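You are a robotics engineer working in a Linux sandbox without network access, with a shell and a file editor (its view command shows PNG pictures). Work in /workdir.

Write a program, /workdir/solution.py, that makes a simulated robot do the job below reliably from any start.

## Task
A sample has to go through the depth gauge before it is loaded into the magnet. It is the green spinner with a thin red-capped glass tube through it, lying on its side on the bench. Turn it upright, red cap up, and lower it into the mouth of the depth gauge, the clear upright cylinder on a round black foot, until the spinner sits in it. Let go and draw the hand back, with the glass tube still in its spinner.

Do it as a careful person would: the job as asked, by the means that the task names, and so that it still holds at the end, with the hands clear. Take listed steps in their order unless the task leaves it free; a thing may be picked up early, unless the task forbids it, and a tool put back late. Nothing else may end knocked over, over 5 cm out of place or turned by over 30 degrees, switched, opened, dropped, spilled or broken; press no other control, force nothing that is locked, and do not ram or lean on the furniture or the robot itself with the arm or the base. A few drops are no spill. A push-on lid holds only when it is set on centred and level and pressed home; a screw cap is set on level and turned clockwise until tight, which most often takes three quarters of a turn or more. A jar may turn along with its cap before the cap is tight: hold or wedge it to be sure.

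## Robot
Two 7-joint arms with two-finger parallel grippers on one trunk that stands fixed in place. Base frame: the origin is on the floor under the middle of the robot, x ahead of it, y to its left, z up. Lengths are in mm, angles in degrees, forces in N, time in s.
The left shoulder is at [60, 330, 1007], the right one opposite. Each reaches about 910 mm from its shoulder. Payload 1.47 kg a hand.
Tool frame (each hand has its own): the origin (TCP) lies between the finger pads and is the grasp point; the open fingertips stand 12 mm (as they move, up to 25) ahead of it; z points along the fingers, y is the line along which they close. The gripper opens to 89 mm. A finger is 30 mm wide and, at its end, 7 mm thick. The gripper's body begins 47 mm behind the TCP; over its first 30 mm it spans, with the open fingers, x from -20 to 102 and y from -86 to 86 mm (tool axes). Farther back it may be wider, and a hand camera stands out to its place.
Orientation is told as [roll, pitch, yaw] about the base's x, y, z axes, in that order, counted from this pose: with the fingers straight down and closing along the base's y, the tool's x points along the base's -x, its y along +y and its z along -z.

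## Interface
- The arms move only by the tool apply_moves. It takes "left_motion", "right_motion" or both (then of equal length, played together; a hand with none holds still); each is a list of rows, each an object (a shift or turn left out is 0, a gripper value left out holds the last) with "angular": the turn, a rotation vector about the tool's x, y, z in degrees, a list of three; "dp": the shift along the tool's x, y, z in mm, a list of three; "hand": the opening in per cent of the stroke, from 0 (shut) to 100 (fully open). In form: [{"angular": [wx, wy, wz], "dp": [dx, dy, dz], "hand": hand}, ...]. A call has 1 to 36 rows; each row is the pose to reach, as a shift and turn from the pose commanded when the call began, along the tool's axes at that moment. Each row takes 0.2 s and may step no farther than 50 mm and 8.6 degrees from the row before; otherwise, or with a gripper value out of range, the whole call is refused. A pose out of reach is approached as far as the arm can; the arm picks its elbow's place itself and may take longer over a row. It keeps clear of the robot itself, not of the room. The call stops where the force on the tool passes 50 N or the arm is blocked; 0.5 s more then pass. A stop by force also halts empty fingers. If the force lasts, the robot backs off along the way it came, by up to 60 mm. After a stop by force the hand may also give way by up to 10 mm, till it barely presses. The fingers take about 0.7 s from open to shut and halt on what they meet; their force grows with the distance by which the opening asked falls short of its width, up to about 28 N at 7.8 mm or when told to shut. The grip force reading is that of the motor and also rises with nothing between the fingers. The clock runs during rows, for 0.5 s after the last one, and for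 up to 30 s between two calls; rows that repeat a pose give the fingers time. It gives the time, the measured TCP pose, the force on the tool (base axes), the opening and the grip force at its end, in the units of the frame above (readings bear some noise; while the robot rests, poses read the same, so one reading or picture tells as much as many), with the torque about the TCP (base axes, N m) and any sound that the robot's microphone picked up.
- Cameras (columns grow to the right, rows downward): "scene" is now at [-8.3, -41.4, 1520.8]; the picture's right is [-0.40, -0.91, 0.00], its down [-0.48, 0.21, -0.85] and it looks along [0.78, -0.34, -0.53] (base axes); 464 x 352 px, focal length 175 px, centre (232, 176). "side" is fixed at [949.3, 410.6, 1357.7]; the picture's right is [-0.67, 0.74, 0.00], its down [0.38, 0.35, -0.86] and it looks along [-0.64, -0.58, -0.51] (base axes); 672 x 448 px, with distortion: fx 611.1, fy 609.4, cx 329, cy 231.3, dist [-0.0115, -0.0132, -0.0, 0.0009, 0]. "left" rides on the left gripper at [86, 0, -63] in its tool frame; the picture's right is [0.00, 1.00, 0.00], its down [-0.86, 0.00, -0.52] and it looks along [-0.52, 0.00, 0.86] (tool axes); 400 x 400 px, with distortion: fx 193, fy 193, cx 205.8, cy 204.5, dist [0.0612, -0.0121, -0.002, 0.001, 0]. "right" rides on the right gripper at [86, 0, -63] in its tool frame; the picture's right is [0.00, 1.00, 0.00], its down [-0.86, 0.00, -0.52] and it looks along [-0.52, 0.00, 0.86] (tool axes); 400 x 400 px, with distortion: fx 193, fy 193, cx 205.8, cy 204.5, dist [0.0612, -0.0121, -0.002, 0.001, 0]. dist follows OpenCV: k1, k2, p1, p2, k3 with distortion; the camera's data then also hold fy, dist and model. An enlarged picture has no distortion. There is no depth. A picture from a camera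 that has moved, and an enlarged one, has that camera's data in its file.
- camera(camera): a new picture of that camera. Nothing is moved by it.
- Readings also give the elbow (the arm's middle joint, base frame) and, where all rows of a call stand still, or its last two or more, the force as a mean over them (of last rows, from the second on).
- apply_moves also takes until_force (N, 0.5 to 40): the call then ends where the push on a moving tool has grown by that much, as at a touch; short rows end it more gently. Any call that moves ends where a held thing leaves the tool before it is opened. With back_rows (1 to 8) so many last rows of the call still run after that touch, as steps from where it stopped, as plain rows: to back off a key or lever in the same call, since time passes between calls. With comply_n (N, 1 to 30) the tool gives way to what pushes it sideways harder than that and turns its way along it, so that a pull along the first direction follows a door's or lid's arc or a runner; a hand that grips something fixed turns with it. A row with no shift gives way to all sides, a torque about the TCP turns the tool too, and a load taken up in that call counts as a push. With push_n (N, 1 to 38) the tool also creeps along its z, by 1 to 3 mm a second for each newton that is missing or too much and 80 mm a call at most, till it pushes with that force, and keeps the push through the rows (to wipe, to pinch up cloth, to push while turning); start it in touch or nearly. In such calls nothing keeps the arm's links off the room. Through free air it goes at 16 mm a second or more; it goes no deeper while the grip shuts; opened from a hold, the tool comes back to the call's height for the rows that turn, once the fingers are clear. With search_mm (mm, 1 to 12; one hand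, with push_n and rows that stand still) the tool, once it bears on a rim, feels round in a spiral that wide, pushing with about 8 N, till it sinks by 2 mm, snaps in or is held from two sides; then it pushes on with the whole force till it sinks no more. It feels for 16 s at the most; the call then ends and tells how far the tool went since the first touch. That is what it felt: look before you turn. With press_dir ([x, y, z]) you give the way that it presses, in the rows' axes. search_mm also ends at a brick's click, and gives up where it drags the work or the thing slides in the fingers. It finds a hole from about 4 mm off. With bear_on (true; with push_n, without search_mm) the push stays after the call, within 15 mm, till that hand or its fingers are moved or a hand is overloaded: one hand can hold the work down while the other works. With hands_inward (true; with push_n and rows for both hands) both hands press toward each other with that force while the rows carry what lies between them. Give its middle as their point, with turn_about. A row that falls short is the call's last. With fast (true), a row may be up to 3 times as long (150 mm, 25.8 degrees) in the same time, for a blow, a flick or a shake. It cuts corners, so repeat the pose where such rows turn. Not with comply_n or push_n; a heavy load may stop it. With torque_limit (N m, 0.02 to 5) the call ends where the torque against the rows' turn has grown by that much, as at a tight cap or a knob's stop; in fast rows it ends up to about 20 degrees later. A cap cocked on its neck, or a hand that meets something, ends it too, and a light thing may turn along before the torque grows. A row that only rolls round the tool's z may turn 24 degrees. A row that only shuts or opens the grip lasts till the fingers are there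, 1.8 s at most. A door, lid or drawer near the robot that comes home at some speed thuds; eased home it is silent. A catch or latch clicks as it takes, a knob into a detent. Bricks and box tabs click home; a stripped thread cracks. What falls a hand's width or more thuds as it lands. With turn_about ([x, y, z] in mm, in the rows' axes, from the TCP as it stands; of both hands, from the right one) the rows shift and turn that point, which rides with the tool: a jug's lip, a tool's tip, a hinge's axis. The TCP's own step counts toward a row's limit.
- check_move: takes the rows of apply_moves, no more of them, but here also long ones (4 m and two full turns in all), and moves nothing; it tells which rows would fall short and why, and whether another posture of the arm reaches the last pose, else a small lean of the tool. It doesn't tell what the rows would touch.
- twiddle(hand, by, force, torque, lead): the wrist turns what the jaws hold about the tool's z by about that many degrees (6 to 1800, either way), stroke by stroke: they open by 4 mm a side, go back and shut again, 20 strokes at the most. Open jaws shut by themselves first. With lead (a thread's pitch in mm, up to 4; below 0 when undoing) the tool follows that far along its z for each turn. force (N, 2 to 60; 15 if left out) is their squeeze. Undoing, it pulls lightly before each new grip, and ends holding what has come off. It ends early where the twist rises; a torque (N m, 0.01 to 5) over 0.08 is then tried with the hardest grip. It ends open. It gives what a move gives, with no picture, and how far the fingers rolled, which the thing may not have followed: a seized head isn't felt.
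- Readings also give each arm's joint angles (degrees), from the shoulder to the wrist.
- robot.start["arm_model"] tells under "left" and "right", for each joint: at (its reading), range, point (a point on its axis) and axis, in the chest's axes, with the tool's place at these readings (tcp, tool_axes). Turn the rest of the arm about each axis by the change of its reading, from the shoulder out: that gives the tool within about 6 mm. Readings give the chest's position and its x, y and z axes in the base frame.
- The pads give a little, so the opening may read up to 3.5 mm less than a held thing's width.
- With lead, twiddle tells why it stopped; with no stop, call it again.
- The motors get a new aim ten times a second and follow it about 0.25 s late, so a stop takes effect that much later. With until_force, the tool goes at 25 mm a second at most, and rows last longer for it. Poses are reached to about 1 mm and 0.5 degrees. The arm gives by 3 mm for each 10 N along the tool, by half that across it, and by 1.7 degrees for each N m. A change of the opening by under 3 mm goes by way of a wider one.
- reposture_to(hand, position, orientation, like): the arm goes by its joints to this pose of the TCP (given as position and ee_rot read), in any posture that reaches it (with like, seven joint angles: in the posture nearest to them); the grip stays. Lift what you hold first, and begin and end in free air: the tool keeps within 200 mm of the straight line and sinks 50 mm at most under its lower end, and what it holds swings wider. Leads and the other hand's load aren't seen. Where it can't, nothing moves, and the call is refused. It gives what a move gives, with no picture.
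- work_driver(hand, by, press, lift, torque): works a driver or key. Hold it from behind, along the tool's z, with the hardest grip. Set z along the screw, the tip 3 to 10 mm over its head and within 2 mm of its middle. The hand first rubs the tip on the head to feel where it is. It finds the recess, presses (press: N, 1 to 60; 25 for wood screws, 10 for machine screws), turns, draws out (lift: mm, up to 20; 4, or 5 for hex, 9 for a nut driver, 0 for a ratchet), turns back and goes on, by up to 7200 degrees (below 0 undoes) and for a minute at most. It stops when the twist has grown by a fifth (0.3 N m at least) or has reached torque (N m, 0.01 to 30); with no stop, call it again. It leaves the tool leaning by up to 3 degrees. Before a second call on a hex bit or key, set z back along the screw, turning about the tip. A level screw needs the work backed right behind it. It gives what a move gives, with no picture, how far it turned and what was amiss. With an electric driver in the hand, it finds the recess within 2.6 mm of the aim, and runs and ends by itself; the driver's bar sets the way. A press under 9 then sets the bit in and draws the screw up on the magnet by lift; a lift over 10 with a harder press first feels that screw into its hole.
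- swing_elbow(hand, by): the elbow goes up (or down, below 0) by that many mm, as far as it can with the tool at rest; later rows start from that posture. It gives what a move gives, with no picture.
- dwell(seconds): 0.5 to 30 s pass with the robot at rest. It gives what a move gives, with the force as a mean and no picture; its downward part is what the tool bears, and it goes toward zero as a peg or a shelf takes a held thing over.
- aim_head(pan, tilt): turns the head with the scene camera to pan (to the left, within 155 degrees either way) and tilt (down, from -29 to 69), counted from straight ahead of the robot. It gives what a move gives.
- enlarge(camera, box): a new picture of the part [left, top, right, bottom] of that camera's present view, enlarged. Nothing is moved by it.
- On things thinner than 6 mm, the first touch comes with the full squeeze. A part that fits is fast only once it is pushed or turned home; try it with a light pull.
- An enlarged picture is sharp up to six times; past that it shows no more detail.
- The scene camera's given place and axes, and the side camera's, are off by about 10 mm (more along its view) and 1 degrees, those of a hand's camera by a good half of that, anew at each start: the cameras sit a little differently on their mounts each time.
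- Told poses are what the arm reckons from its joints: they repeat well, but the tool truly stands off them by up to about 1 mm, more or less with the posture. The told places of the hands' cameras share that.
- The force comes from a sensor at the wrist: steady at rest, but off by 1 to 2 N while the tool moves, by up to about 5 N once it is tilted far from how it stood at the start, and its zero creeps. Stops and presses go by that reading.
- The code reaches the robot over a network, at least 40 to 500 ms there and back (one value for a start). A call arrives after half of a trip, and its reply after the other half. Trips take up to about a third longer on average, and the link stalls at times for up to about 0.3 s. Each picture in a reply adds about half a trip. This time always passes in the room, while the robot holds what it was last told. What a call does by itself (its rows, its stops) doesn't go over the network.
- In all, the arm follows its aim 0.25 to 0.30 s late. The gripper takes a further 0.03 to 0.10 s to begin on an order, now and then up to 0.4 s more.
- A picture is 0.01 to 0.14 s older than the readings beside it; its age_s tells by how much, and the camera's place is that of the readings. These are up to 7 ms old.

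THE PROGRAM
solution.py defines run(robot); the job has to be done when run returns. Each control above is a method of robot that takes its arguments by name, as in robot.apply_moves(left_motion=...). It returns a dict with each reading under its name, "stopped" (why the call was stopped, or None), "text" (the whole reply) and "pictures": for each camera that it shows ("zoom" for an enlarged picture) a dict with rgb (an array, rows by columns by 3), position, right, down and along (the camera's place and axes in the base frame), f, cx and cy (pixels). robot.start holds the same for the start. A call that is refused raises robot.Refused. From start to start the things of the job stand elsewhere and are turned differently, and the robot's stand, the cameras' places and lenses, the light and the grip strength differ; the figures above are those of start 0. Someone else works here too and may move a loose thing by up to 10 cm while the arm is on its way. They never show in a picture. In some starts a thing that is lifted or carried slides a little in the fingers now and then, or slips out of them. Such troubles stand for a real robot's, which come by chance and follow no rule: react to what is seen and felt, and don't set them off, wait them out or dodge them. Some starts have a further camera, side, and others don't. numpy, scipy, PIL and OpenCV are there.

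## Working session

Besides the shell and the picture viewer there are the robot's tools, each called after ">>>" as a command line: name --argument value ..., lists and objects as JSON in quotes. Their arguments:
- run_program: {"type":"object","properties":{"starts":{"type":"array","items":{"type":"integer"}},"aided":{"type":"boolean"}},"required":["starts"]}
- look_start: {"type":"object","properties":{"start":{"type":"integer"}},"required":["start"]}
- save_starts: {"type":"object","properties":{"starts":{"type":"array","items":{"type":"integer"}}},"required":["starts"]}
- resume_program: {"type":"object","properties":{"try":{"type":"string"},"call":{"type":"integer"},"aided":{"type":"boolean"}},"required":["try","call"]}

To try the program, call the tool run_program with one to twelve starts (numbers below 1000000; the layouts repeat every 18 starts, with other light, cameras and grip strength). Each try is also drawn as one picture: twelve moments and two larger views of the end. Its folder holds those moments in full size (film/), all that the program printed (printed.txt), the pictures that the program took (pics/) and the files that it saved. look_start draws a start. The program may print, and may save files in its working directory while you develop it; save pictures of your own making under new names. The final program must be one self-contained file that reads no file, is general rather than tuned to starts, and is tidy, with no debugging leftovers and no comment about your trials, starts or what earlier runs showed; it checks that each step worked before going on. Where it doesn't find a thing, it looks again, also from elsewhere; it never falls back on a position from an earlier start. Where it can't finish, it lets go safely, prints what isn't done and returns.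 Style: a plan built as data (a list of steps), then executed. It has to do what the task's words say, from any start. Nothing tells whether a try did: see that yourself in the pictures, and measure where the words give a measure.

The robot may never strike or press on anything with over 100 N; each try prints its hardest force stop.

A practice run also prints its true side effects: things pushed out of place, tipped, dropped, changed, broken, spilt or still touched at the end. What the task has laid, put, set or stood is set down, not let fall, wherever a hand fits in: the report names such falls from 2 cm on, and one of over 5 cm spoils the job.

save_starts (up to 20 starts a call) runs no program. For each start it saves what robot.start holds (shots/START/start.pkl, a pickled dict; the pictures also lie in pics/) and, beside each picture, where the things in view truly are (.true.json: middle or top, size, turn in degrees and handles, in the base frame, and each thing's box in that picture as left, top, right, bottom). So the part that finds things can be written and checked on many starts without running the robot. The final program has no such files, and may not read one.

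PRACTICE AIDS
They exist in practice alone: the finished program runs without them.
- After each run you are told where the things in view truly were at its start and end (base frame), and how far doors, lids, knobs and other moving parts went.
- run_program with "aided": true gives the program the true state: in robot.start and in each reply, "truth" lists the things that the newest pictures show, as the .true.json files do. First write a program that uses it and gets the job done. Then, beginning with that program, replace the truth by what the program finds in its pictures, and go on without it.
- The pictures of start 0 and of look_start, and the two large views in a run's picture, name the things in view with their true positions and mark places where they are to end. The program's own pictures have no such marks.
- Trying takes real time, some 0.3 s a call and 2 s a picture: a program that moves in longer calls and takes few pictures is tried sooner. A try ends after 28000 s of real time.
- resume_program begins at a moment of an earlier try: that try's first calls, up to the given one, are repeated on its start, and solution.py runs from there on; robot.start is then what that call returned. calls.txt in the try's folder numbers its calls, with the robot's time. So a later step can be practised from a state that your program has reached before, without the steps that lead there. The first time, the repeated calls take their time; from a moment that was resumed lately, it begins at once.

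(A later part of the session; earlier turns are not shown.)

View /workdir/tmp/m1.png

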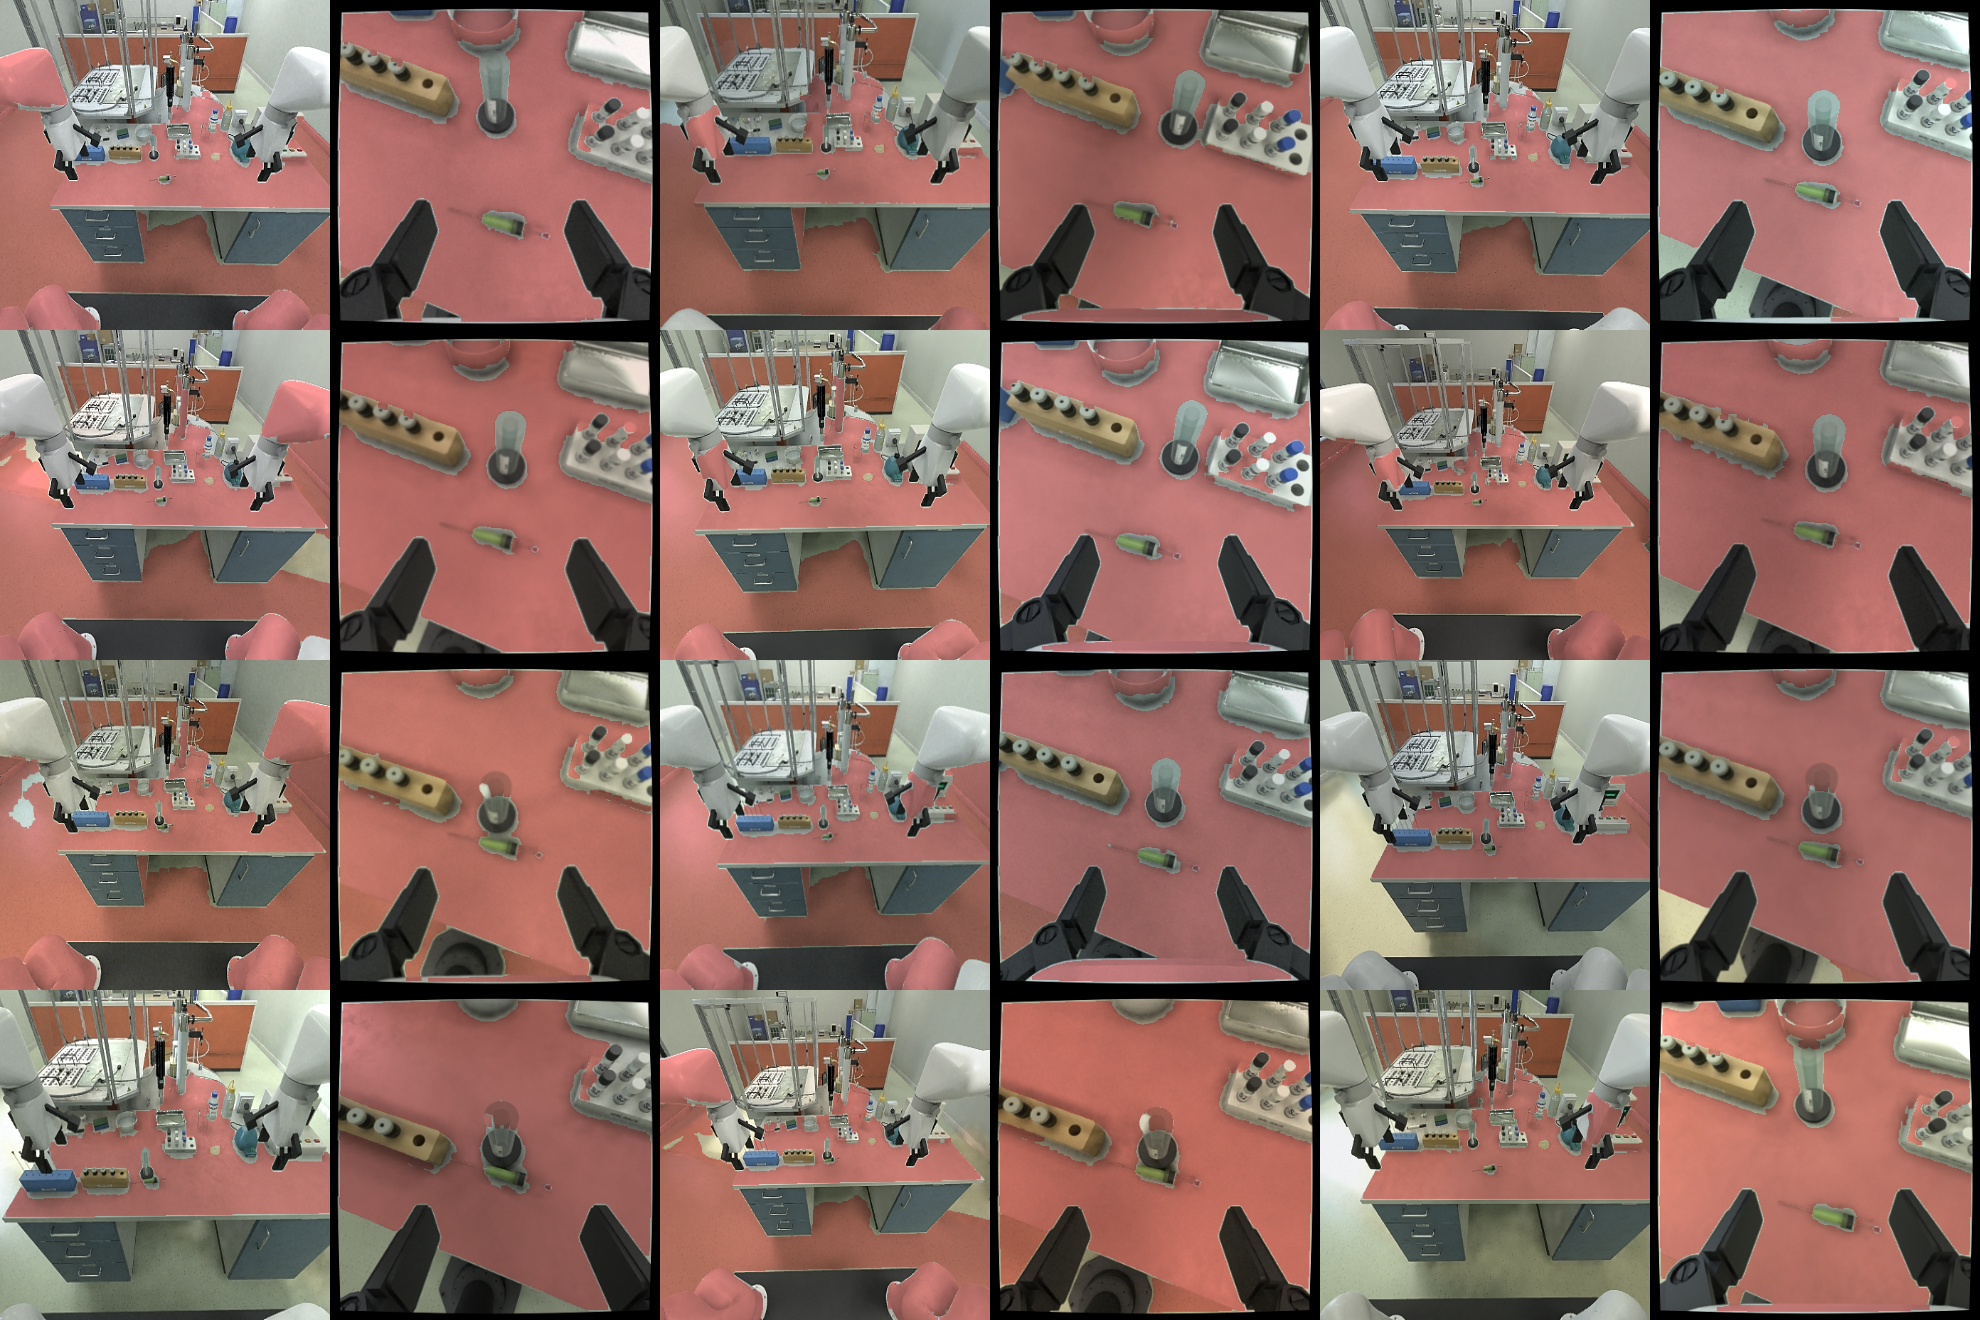

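```bash
cd /workdir && ls -la . src runs && cat src/a_geometry.py && cat src/b_vision.py
```

```text
.:
total 80
drwxr-xr-x  8 agent agent 4096 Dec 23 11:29 .
drwxr-xr-x 22 root  root  4096 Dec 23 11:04 ..
-rw-r--r--  1 agent agent 5898 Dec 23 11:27 bundle.py
-rw-r--r--  1 agent agent 1825 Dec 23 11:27 dev.py
-rw-r--r--  1 agent agent 1927 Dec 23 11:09 lib0.py
-rw-r--r--  1 agent agent 4054 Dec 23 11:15 lib1.py
-rw-r--r--  1 agent agent  683 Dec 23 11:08 mont.py
drwxr-xr-x  2 agent agent 4096 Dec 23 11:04 pics
drwxr-xr-x 19 agent agent 4096 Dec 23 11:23 runs
drwxr-xr-x 22 agent agent 4096 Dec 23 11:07 shots
-rw-r--r--  1 agent agent  653 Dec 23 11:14 showlog.py
-rw-r--r--  1 agent agent 8097 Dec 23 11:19 solution.py
drwxr-xr-x  2 agent agent 4096 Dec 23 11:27 src
drwxr-xr-x  3 agent agent 4096 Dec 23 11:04 start0
-rw-r--r--  1 agent agent  712 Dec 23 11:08 summ.py
-rw-r--r--  1 agent agent 1573 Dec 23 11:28 t1.py
-rw-r--r--  1 agent agent 1096 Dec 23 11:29 t2.py
drwxr-xr-x  2 agent agent 4096 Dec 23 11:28 tmp

runs:
total 76
drwxr-xr-x 19 agent agent 4096 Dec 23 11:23 .
drwxr-xr-x  8 agent agent 4096 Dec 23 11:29 ..
drwxr-xr-x  4 agent agent 4096 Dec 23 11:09 002_start1
drwxr-xr-x  4 agent agent 4096 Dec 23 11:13 003_start0
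drwxr-xr-x  4 agent agent 4096 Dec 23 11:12 003_start1
drwxr-xr-x  4 agent agent 4096 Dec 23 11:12 003_start5
drwxr-xr-x  4 agent agent 4096 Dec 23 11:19 004_start0
drwxr-xr-x  4 agent agent 4096 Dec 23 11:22 005_start1
drwxr-xr-x  4 agent agent 4096 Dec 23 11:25 005_start10
drwxr-xr-x  4 agent agent 4096 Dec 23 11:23 005_start13
drwxr-xr-x  4 agent agent 4096 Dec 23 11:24 005_start17
drwxr-xr-x  4 agent agent 4096 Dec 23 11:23 005_start2
drwxr-xr-x  4 agent agent 4096 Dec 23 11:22 005_start3
drwxr-xr-x  4 agent agent 4096 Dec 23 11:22 005_start4
drwxr-xr-x  4 agent agent 4096 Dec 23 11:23 005_start5
drwxr-xr-x  4 agent agent 4096 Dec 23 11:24 005_start6
drwxr-xr-x  4 agent agent 4096 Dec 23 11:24 005_start7
drwxr-xr-x  4 agent agent 4096 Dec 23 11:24 005_start8
drwxr-xr-x  4 agent agent 4096 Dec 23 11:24 005_start9

src:
total 32
drwxr-xr-x 2 agent agent  4096 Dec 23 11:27 .
drwxr-xr-x 8 agent agent  4096 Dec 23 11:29 ..
-rw-r--r-- 1 agent agent  3063 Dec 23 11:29 a_geometry.py
-rw-r--r-- 1 agent agent 16773 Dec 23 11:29 b_vision.py
"""Stand the loaded NMR spinner upright in the depth gauge.

The spinner is gripped by its head with the hand camera on the side of the red cap, so that
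the one camera later sees both the held sample and the gauge's foot between the fingers.
Lengths are in mm, angles in degrees, forces in N.
"""
from dataclasses import dataclass, replace

import cv2
import numpy as np
from scipy.ndimage import gaussian_filter1d, map_coordinates, uniform_filter1d
from scipy.spatial.transform import Rotation

UP = np.array([0.0, 0.0, 1.0])
FLAT = np.array([1.0, 1.0, 0.0])

# Round parts as (radius, from, to) along their axis: the sample's count from the middle of
# the spinner toward the cap, the gauge's from the bench upward.
STEM = (8.4, -36.9, 13.0)
HEAD = (12.5, 13.0, 37.0)
BAND = (12.64, 21.35, 31.25)
TUBE = (2.5, -105.0, 73.0)
CAP_NECK = (3.23, 67.15, 72.0)
CAP_TOP = (4.18, 72.0, 76.05)
FOOT = (35.8, 0.0, 11.3)
COLUMN = (19.0, 12.0, 131.0)


# ---------------------------------------------------------------------------- geometry

def unit(v):
    v = np.asarray(v, float)
    return v / np.maximum(np.linalg.norm(v, axis=-1, keepdims=True), 1e-9)


def length(v):
    return np.linalg.norm(v, axis=-1)


def turn(rotvec):
    return Rotation.from_rotvec(rotvec, degrees=True).as_matrix()


def rotvec_of(matrix):
    return Rotation.from_matrix(matrix).as_rotvec(degrees=True)


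def bearing(v):
    return np.degrees(np.arctan2(v[1], v[0]))


def direction(angle):
    return np.array([np.cos(np.radians(angle)), np.sin(np.radians(angle)), 0.0])


def angle_between(a, b):
    return np.degrees(np.arccos(np.clip(unit(a) @ unit(b), -1, 1)))


@dataclass(frozen=True)
class Pose:
    """A frame: its origin, and its axes as columns."""
    p: np.ndarray
    R: np.ndarray

    def __matmul__(self, other):
        return Pose(self.p + self.R @ other.p, self.R @ other.R)

    def inverse(self):
        return Pose(-self.R.T @ self.p, self.R.T)

    def place(self, points):
        return np.asarray(points, float) @ self.R.T + self.p

    def local(self, points):
        return (np.asarray(points, float) - self.p) @ self.R

    def shifted(self, by):
        return Pose(self.p + by, self.R)


@dataclass(frozen=True)
class Sample:
    """The spinner's middle, its axis toward the cap, and how far the tube is pushed up in it."""
    middle: np.ndarray
    axis: np.ndarray
    slide: float = 0.0

    def at(self, along):
        return self.middle + np.multiply.outer(along, self.axis)

    def moved(self, pose):
        return Sample(pose.place(self.middle), pose.R @ self.axis, self.slide)

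    @property
    def tip(self):
        return self.at(TUBE[1] + self.slide)


def lying(place, heading, bench):
    """The sample as it rests on the bench: on its head and the end of its stem."""
    return Sample(place * FLAT + (bench + 11.4) * UP, unit(direction(heading) + 0.078 * UP))


def fingertip(gap):
    """How far the fingertips stand ahead of the TCP; they swing on links of 55 mm."""
    return np.sqrt(55.0 ** 2 - (gap / 2 - 9.0) ** 2) - 30.05


# ---------------------------------------------------------------------------- pictures

def ramp(x, low, high):
    return np.clip((x - low) / (high - low), 0, 1).astype(np.float32)


class View:
    """An undistorted picture, with the bench's grey scaled to one, and the pose of its camera.

    A hand's view also knows the tool's pose and opening, to tell what the fingers hide.
    """

    def __init__(self, picture, camera, tool=None, gap=None):
        self.camera, self.tool, self.gap = camera, tool, gap
        self.f = picture["f"]
        self.centre = np.array([picture["cx"], picture["cy"]]) - 0.5
        rgb = np.asarray(picture["rgb"], np.float32)
        pixels = rgb[::4, ::4].reshape(-1, 3)
        level = pixels.min(axis=1)
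        white = np.median(pixels[level >= np.percentile(level, 75)], axis=0)
        self.rgb = rgb / np.maximum(white, 1)
        self.size = np.array(rgb.shape[1::-1])
        r, g, b = np.moveaxis(cv2.GaussianBlur(self.rgb, (0, 0), 0.7), 2, 0)
        total = r + g + b + 0.15
        self.masks = {
            "dark": ramp(np.log(total / 3), 0.3, -2.2),
            "red": ramp((r - g) / total, 0.08, 0.20) * ramp((b - g) / total, -0.06, -0.02),
            "green": ramp((g - b) / total, 0.0, 0.16) * ramp((g - r) / total, -0.03, 0.01),
            "lime": ramp((g - b) / total, 0.06, 0.14) * ramp((g - r) / total, 0.0, 0.04),
        }

    def project(self, points):
        local = self.camera.local(points)
        return self.centre + self.f * local[..., :2] / np.maximum(local[..., 2:], 1.0)

    def rays(self, pixels):
        xy = (pixels - self.centre) / self.f
        return unit(np.concatenate([xy, np.ones_like(xy[..., :1])], axis=-1) @ self.camera.R.T)

    def shows(self, points):
        """Which points lie in the picture and not behind the gripper."""
        pixels = self.project(points)
        seen = np.all((pixels > 4) & (pixels < self.size - 5), axis=-1)
        if self.tool is not None:
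            eye = self.tool.local(self.camera.p)
            ray = self.tool.local(points) - eye
            for face in (15.0, -15.0):
                share = (face - eye[0]) / np.minimum(ray[..., 0], -1e-6)
                cross = eye + share[..., None] * ray
                finger = (np.abs(cross[..., 1]) > self.gap / 2 - 0.7) & (cross[..., 2] < fingertip(self.gap) + 1)
                seen &= ~((share < 1) & (finger | (cross[..., 2] < -41)))
        return seen

    def read(self, image, points, outside=0.0):
        """The image's values where a two-dimensional array of points appears."""
        pixels = np.clip(self.project(points), -9, 9000).astype(np.float32)
        return cv2.remap(image, pixels, None, cv2.INTER_LINEAR, borderValue=outside)

    def edges(self, colour, points, normals, reach):
        """Rays to where the colour ends near these outline points, and which were found."""
        pixels = self.project(points)
        across = unit(self.project(points + 0.1 * normals) - pixels)
        steps = np.arange(-reach - 3, reach + 3.01, 0.5)
        where = (pixels[:, None] + steps[:, None] * across[:, None]).transpose(2, 0, 1)[::-1]
        mask = uniform_filter1d(map_coordinates(self.masks[colour], where, order=1, mode="nearest"), 5, axis=1)
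        drop = np.maximum(mask[:, 2:-10] - mask[:, 10:-2], 0)
        profile = np.stack([map_coordinates(self.rgb[..., c], where, order=1, mode="nearest") for c in range(3)], -1)
        if colour != "dark":
            profile -= 0.7 * profile.mean(axis=-1, keepdims=True)
        slope = length(gaussian_filter1d(profile, 1.6, axis=1, order=1))
        rows = np.arange(len(points))
        best = np.argmax(drop * slope[:, 6:-6] * (1 - 0.3 * np.abs(steps[6:-6]) / reach), axis=1)
        found = drop[rows, best] > 0.1
        peak = best + 4 + np.argmax(slope[rows[:, None], best[:, None] + np.arange(4, 9)], axis=1)
        before, top, after = (slope[rows, peak + k] for k in (-1, 0, 1))
        offset = steps[peak] + np.clip(0.25 * (after - before) / np.maximum(2 * top - before - after, 1e-6), -0.5, 0.5)
        return self.rays(pixels + offset[:, None] * across), found


# ---------------------------------------------------------------------------- outlines
# An outline is a list of (colour, points, outward normals, which points are in sight).

def edge_of(eye, points, tangents, outward, rounding=0.0):
    normals = unit(np.cross(tangents, points - eye))
    normals *= np.sign(np.sum(normals * outward, axis=-1, keepdims=True))
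    return points + rounding * normals, normals


class Lathe:
    """The edges that round parts on one axis show to an eye."""

    def __init__(self, eye, origin, axis):
        self.eye, self.origin, self.axis = eye, origin, axis
        self.height = (eye - origin) @ axis
        self.offset = eye - origin - self.height * axis
        self.front = unit(self.offset)
        self.beside = np.cross(axis, self.front)

    def spokes(self, angles):
        return np.outer(np.cos(angles), self.front) + np.outer(np.sin(angles), self.beside)

    def rim(self, colour, radius, along, end, rounding=0.0, count=48, arc=None):
        """The rim at a part's upper (end 1) or lower (end -1) end; with arc, its near side only."""
        angles = np.linspace(-np.pi, np.pi, count, endpoint=False)
        spokes = self.spokes(angles)
        core = self.origin + (along - end * rounding) * self.axis + (radius - rounding) * spokes
        wall_in_sight = np.cos(angles) * length(self.offset) > radius
        if arc is None:
            seen, outward = wall_in_sight != (end * (self.height - along) > 0), spokes + end * self.axis
        else:
            seen, outward = wall_in_sight & (np.abs(angles) < np.radians(arc)), end * self.axis
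        return (colour, *edge_of(self.eye, core, np.cross(self.axis, spokes), outward, rounding), seen)

    def flanks(self, colour, radius, start, stop, count):
        angle = np.arccos(min(radius / max(length(self.offset), 1e-6), 1.0))
        spokes = self.spokes(np.repeat([-angle, angle], count))
        along = np.tile(np.linspace(start, stop, count), 2)
        points = self.origin + np.outer(along, self.axis) + radius * spokes
        return colour, points, spokes, np.full(2 * count, angle > 0)

    def behind(self, edge, part, margin):
        """The edge without those of its points that the part hides."""
        colour, points, normals, seen = edge
        ray = points - self.eye
        rise = ray @ self.axis + 1e-9
        sideways = ray - np.outer(rise, self.axis)
        ends = (np.array([[part[1] - margin], [part[2] + margin]]) - self.height) / rise
        enter, leave = np.maximum(ends.min(axis=0), 0), np.minimum(ends.max(axis=0), 1)
        nearest = np.clip(-(sideways @ self.offset) / np.sum(sideways ** 2, axis=1), enter, leave)
        hidden = (enter < leave) & (length(self.offset + nearest[:, None] * sideways) < part[0] + margin)
        return colour, points, normals, seen & ~hidden


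def sample_outline(sample, eye):
    body = Lathe(eye, sample.middle, sample.axis)
    tube = Lathe(eye, sample.at(sample.slide), sample.axis)
    small = [
        body.flanks("green", STEM[0], STEM[1] + 3, STEM[2] - 4, 16),
        body.rim("green", STEM[0], STEM[1], -1, 2.4),
        tube.rim("red", CAP_TOP[0], CAP_TOP[2], 1),
        tube.flanks("red", CAP_TOP[0], CAP_TOP[1] + 0.7, CAP_TOP[2] - 0.7, 3),
        tube.behind(tube.flanks("red", CAP_NECK[0], CAP_NECK[1] + 0.7, CAP_NECK[2] - 0.7, 4), CAP_TOP, 0.2),
        tube.behind(tube.rim("red", CAP_NECK[0], CAP_NECK[1], -1, count=32), CAP_TOP, 0.2),
    ]
    band = [body.rim("dark", BAND[0], BAND[1], -1, count=72, arc=60),
            body.rim("dark", BAND[0], BAND[2], 1, count=72, arc=60)]
    return [body.behind(edge, HEAD, 0.7) for edge in small] + band


def gauge_outline(foot, eye):
    """The foot's rims. Its wall looks pale at a grazing angle; there the upper rim is the edge."""
    gauge = Lathe(eye, foot, UP)
    upper = gauge.rim("dark", FOOT[0], FOOT[2], 1, 0.65, count=120)
    lower = gauge.rim("dark", FOOT[0], FOOT[1], -1, 1.2, count=120)
    facing = np.sum(unit((upper[1] - foot) * FLAT) * unit(eye - upper[1]), axis=1)
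    return [(*upper[:3], facing < 0.28), (*lower[:3], facing > 0.35)]


def finger_outline(gap, eye):
    """The straight edges of both fingers, in the tool's frame."""
    lines = [  # from, to (across the finger, out from its pad, ahead of its tip), outward
        ((-14.42, -0.04, -7), (-14.42, -0.04, -36), (-1, -1, 0)),
        ((-9, -0.05, -1.31), (9, -0.05, -1.31), (0, -1, 1)),
        ((15.23, 3.5, -1.51), (15.23, 6.0, -1.51), (1, 0, 1)),
        ((16.09, 6.88, -5), (16.09, 6.88, -15), (1, 1, 0)),
        ((8.14, 13.77, -21), (8.14, 13.83, -38), (1, 1, 0)),
    ]
    outline = []
    for side in (-1, 1):
        mirror = np.array([1.0, side, 1.0])
        for start, stop, outward in lines:
            points = (np.linspace(start, stop, 20) + [0, gap / 2, fingertip(gap)]) * mirror
            edge = edge_of(eye, points, points[-1] - points[0], outward * mirror)
            outline.append(("dark", *edge, np.ones(len(points), bool)))
    return outline


def fit_outline(views, model, spread, reaches):
    """Fit a model's outline to the edges in the views.

    model(x, view) gives the camera's pose and the outline for the parameters x, which are
    expected within spread of zero. Edges are sought within each of reaches (pixels) in turn.
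    Returns x and, for each colour, the share of its outline that lies on an edge.
    """
    spread = np.asarray(spread, float)
    x = np.zeros(len(spread))

    def errors(values, matches):
        result = []
        for view, found in zip(views, matches):
            camera, outline = model(values, view)
            for (_, points, normals, _), (index, rays) in zip(outline, found):
                miss = rays @ camera.R.T - unit(points[index] - camera.p)
                result.append(view.f * np.sum(normals[index] * miss, axis=1))
        return np.concatenate(result)

    for reach in reaches:
        matches, colours, sought = [], [], {}
        for view in views:
            view.camera, outline = model(x, view)
            matches.append([])
            for colour, points, normals, seen in outline:
                index = np.flatnonzero(seen & view.shows(points))
                rays, found = view.edges(colour, points[index], normals[index], reach)
                matches[-1].append((index[found], rays[found] @ view.camera.R))
                colours += [colour] * int(found.sum())
                sought[colour] = sought.get(colour, 0) + len(index)
        start = errors(x, matches)
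        slopes = np.stack([(errors(x + step, matches) - start) / 0.01 for step in 0.01 * np.eye(len(x))], axis=1)
        miss = start
        for scale in np.geomspace(reach, max(reach / 8, 0.5), 8):
            weighted = slopes.T / (1 + (miss / scale) ** 2) ** 2
            change = -np.linalg.solve(weighted @ slopes + np.diag(spread ** -2), weighted @ start + x / spread ** 2)
            miss = start + slopes @ change
        x = x + change
    fit_outline.last = (views, model, x, matches)
    on_edge = [colour for colour, error in zip(colours, miss) if abs(error) < 1.2]
    return x, {colour: on_edge.count(colour) / max(count, 15) for colour, count in sought.items()}


def reaches_for(view, point, doubt):
    """Search ranges that close in from a doubt in mm at that point."""
    first = np.clip(doubt * view.f / length(point - view.camera.p), 4, 70)
    return np.round(np.geomspace(first, 2.5, 6))


def fit_sample(view, guess, doubt, spread):
    """Refine a sample's pose. spread: along its axis, sideways, up; its yaw, its pitch; the tube's slide."""
    reference = UP if abs(guess.axis[2]) < 0.9 else view.camera.p - guess.middle
    side = unit(np.cross(reference, guess.axis))
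    frame = np.stack([guess.axis, side, np.cross(guess.axis, side)])

    def sample(x):
        axis = unit(guess.axis + np.radians(x[3:5]) @ frame[1:])
        return Sample(guess.at(25.0) + x[:3] @ frame - 25.0 * axis, axis, guess.slide + x[5])

    x, match = fit_outline([view], lambda x, v: (v.camera, sample_outline(sample(x), v.camera.p)),
                           spread, reaches_for(view, guess.middle, doubt))
    return sample(x), match


def fit_gauge(view, guess, doubt, height_spread):
    """Refine the place of the gauge's foot."""
    x, match = fit_outline([view], lambda x, v: (v.camera, gauge_outline(guess + x, v.camera.p)),
                           [50, 50, height_spread], reaches_for(view, guess, doubt))
    return guess + x, match["dark"]


def fit_mount(views, gap, guess):
    """Find a hand camera's true pose on its tool from how it sees the fingers."""
    def mount(x):
        return Pose(guess.p + x[:3], turn(x[3:]) @ guess.R)

    x, match = fit_outline(views, lambda x, v: (mount(x), finger_outline(gap, mount(x).p)),
                           [20, 20, 20, 1.2, 1.2, 1.2], [70, 45, 25, 12, 6, 3, 3])
    return mount(x), match["dark"]


# ---------------------------------------------------------------------------- searching
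# A view is searched as a plan: resampled on a level grid, where things have their true size.

CELL = 2.0
GRID = np.stack(np.meshgrid(np.arange(300, 1100, CELL), np.arange(-700, 700, CELL), [0.0], indexing="ij"), -1)[:, :, 0]


def ring(inner, outer):
    """A filter that averages a plan over a ring."""
    span = np.arange(-round(outer / CELL), round(outer / CELL) + 1) * CELL
    radius = np.hypot(*np.meshgrid(span, span))
    inside = (radius >= inner) & (radius <= outer)
    return (inside / inside.sum()).astype(np.float32)


def gauge_candidates(view, levels):
    """Places of dark discs of the foot's size on a bench at one of these levels, best first."""
    peaks = []
    for level in levels:
        plan = view.read(np.minimum(view.masks["dark"], 0.6), GRID + (level + 8) * UP, 0.3)
        score = cv2.filter2D(plan, -1, ring(22, 33)) - cv2.filter2D(plan, -1, ring(44, 54))
        for _ in range(3):
            cell = np.unravel_index(np.argmax(score), score.shape)
            peaks.append((score[cell], GRID[cell] + level * UP))
            cv2.circle(score, (int(cell[1]), int(cell[0])), 25, 0, -1)
    places = []
    for score, place in sorted(peaks, key=lambda peak: -peak[0]):
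        eye = view.camera.p
        if score > 0.15 and all(angle_between(place - eye, other - eye) > 2 for other in places):
            places.append(place)
    return places[:5]


def blobs(plan, smallest, largest):
    """The cells of each patch in a plan whose area (square mm) lies between the bounds."""
    count, labels, stats, _ = cv2.connectedComponentsWithStats(plan.astype(np.uint8))
    return [GRID[labels == k] for k in range(1, count) if smallest <= stats[k, cv2.CC_STAT_AREA] * CELL ** 2 <= largest]


def sample_candidates(view, bench):
    """Lying samples: green bars of the stem's size with a red spot in line, best first."""
    stems = blobs(view.read(view.masks["lime"], GRID + (bench + 10) * UP) > 0.5, 250, 2200)
    caps = blobs(view.read(view.masks["red"], GRID + (bench + 17) * UP) > 0.2, 8, 400)
    found = []
    for stem in stems:
        middle = stem.mean(axis=0)
        long_way = np.linalg.svd(stem - middle, full_matrices=False)[2][0]
        for cap in caps:
            span = cap.mean(axis=0) - middle
            if 55 < length(span) < 135 and abs(unit(span) @ long_way) > 0.9:
                found.append((abs(length(span) - 83), lying(middle + 12 * unit(span), bearing(span), bench)))
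        found += [(100, lying(middle + 12 * way, bearing(way), bench)) for way in (long_way, -long_way)]
    return [sample for _, sample in sorted(found, key=lambda item: item[0])][:5]


def bare_bench(view, bench, near):
    """The pixels of plain grey that hang together with the bench round the given places."""
    smooth = np.log(cv2.GaussianBlur(view.rgb, (0, 0), 1.2) + 0.03)
    seeds = np.concatenate([place * FLAT + bench * UP + 60 * np.array([direction(a) for a in range(0, 360, 15)])
                            for place in near])
    seeds = np.round(view.project(seeds[view.shows(seeds)])).astype(int)[:, ::-1]
    if not len(seeds):
        return np.zeros(smooth.shape[:2], np.float32)
    smooth -= np.median(smooth[tuple(seeds.T)], axis=0)
    grey = smooth.mean(axis=2)
    plain = (np.hypot(*np.gradient(grey)) < 0.035) & (np.ptp(smooth, axis=2) < 0.14) & (grey > -0.6)
    plain = cv2.erode(plain.astype(np.uint8), np.ones((3, 3), np.uint8))
    labels = cv2.connectedComponents(plain, connectivity=4)[1]
    votes = np.bincount(labels[tuple(seeds.T)])
    bare = np.isin(labels, np.flatnonzero(votes >= 3)) & (labels > 0)
    return cv2.dilate(bare.astype(np.float32), np.ones((5, 5), np.uint8))
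```

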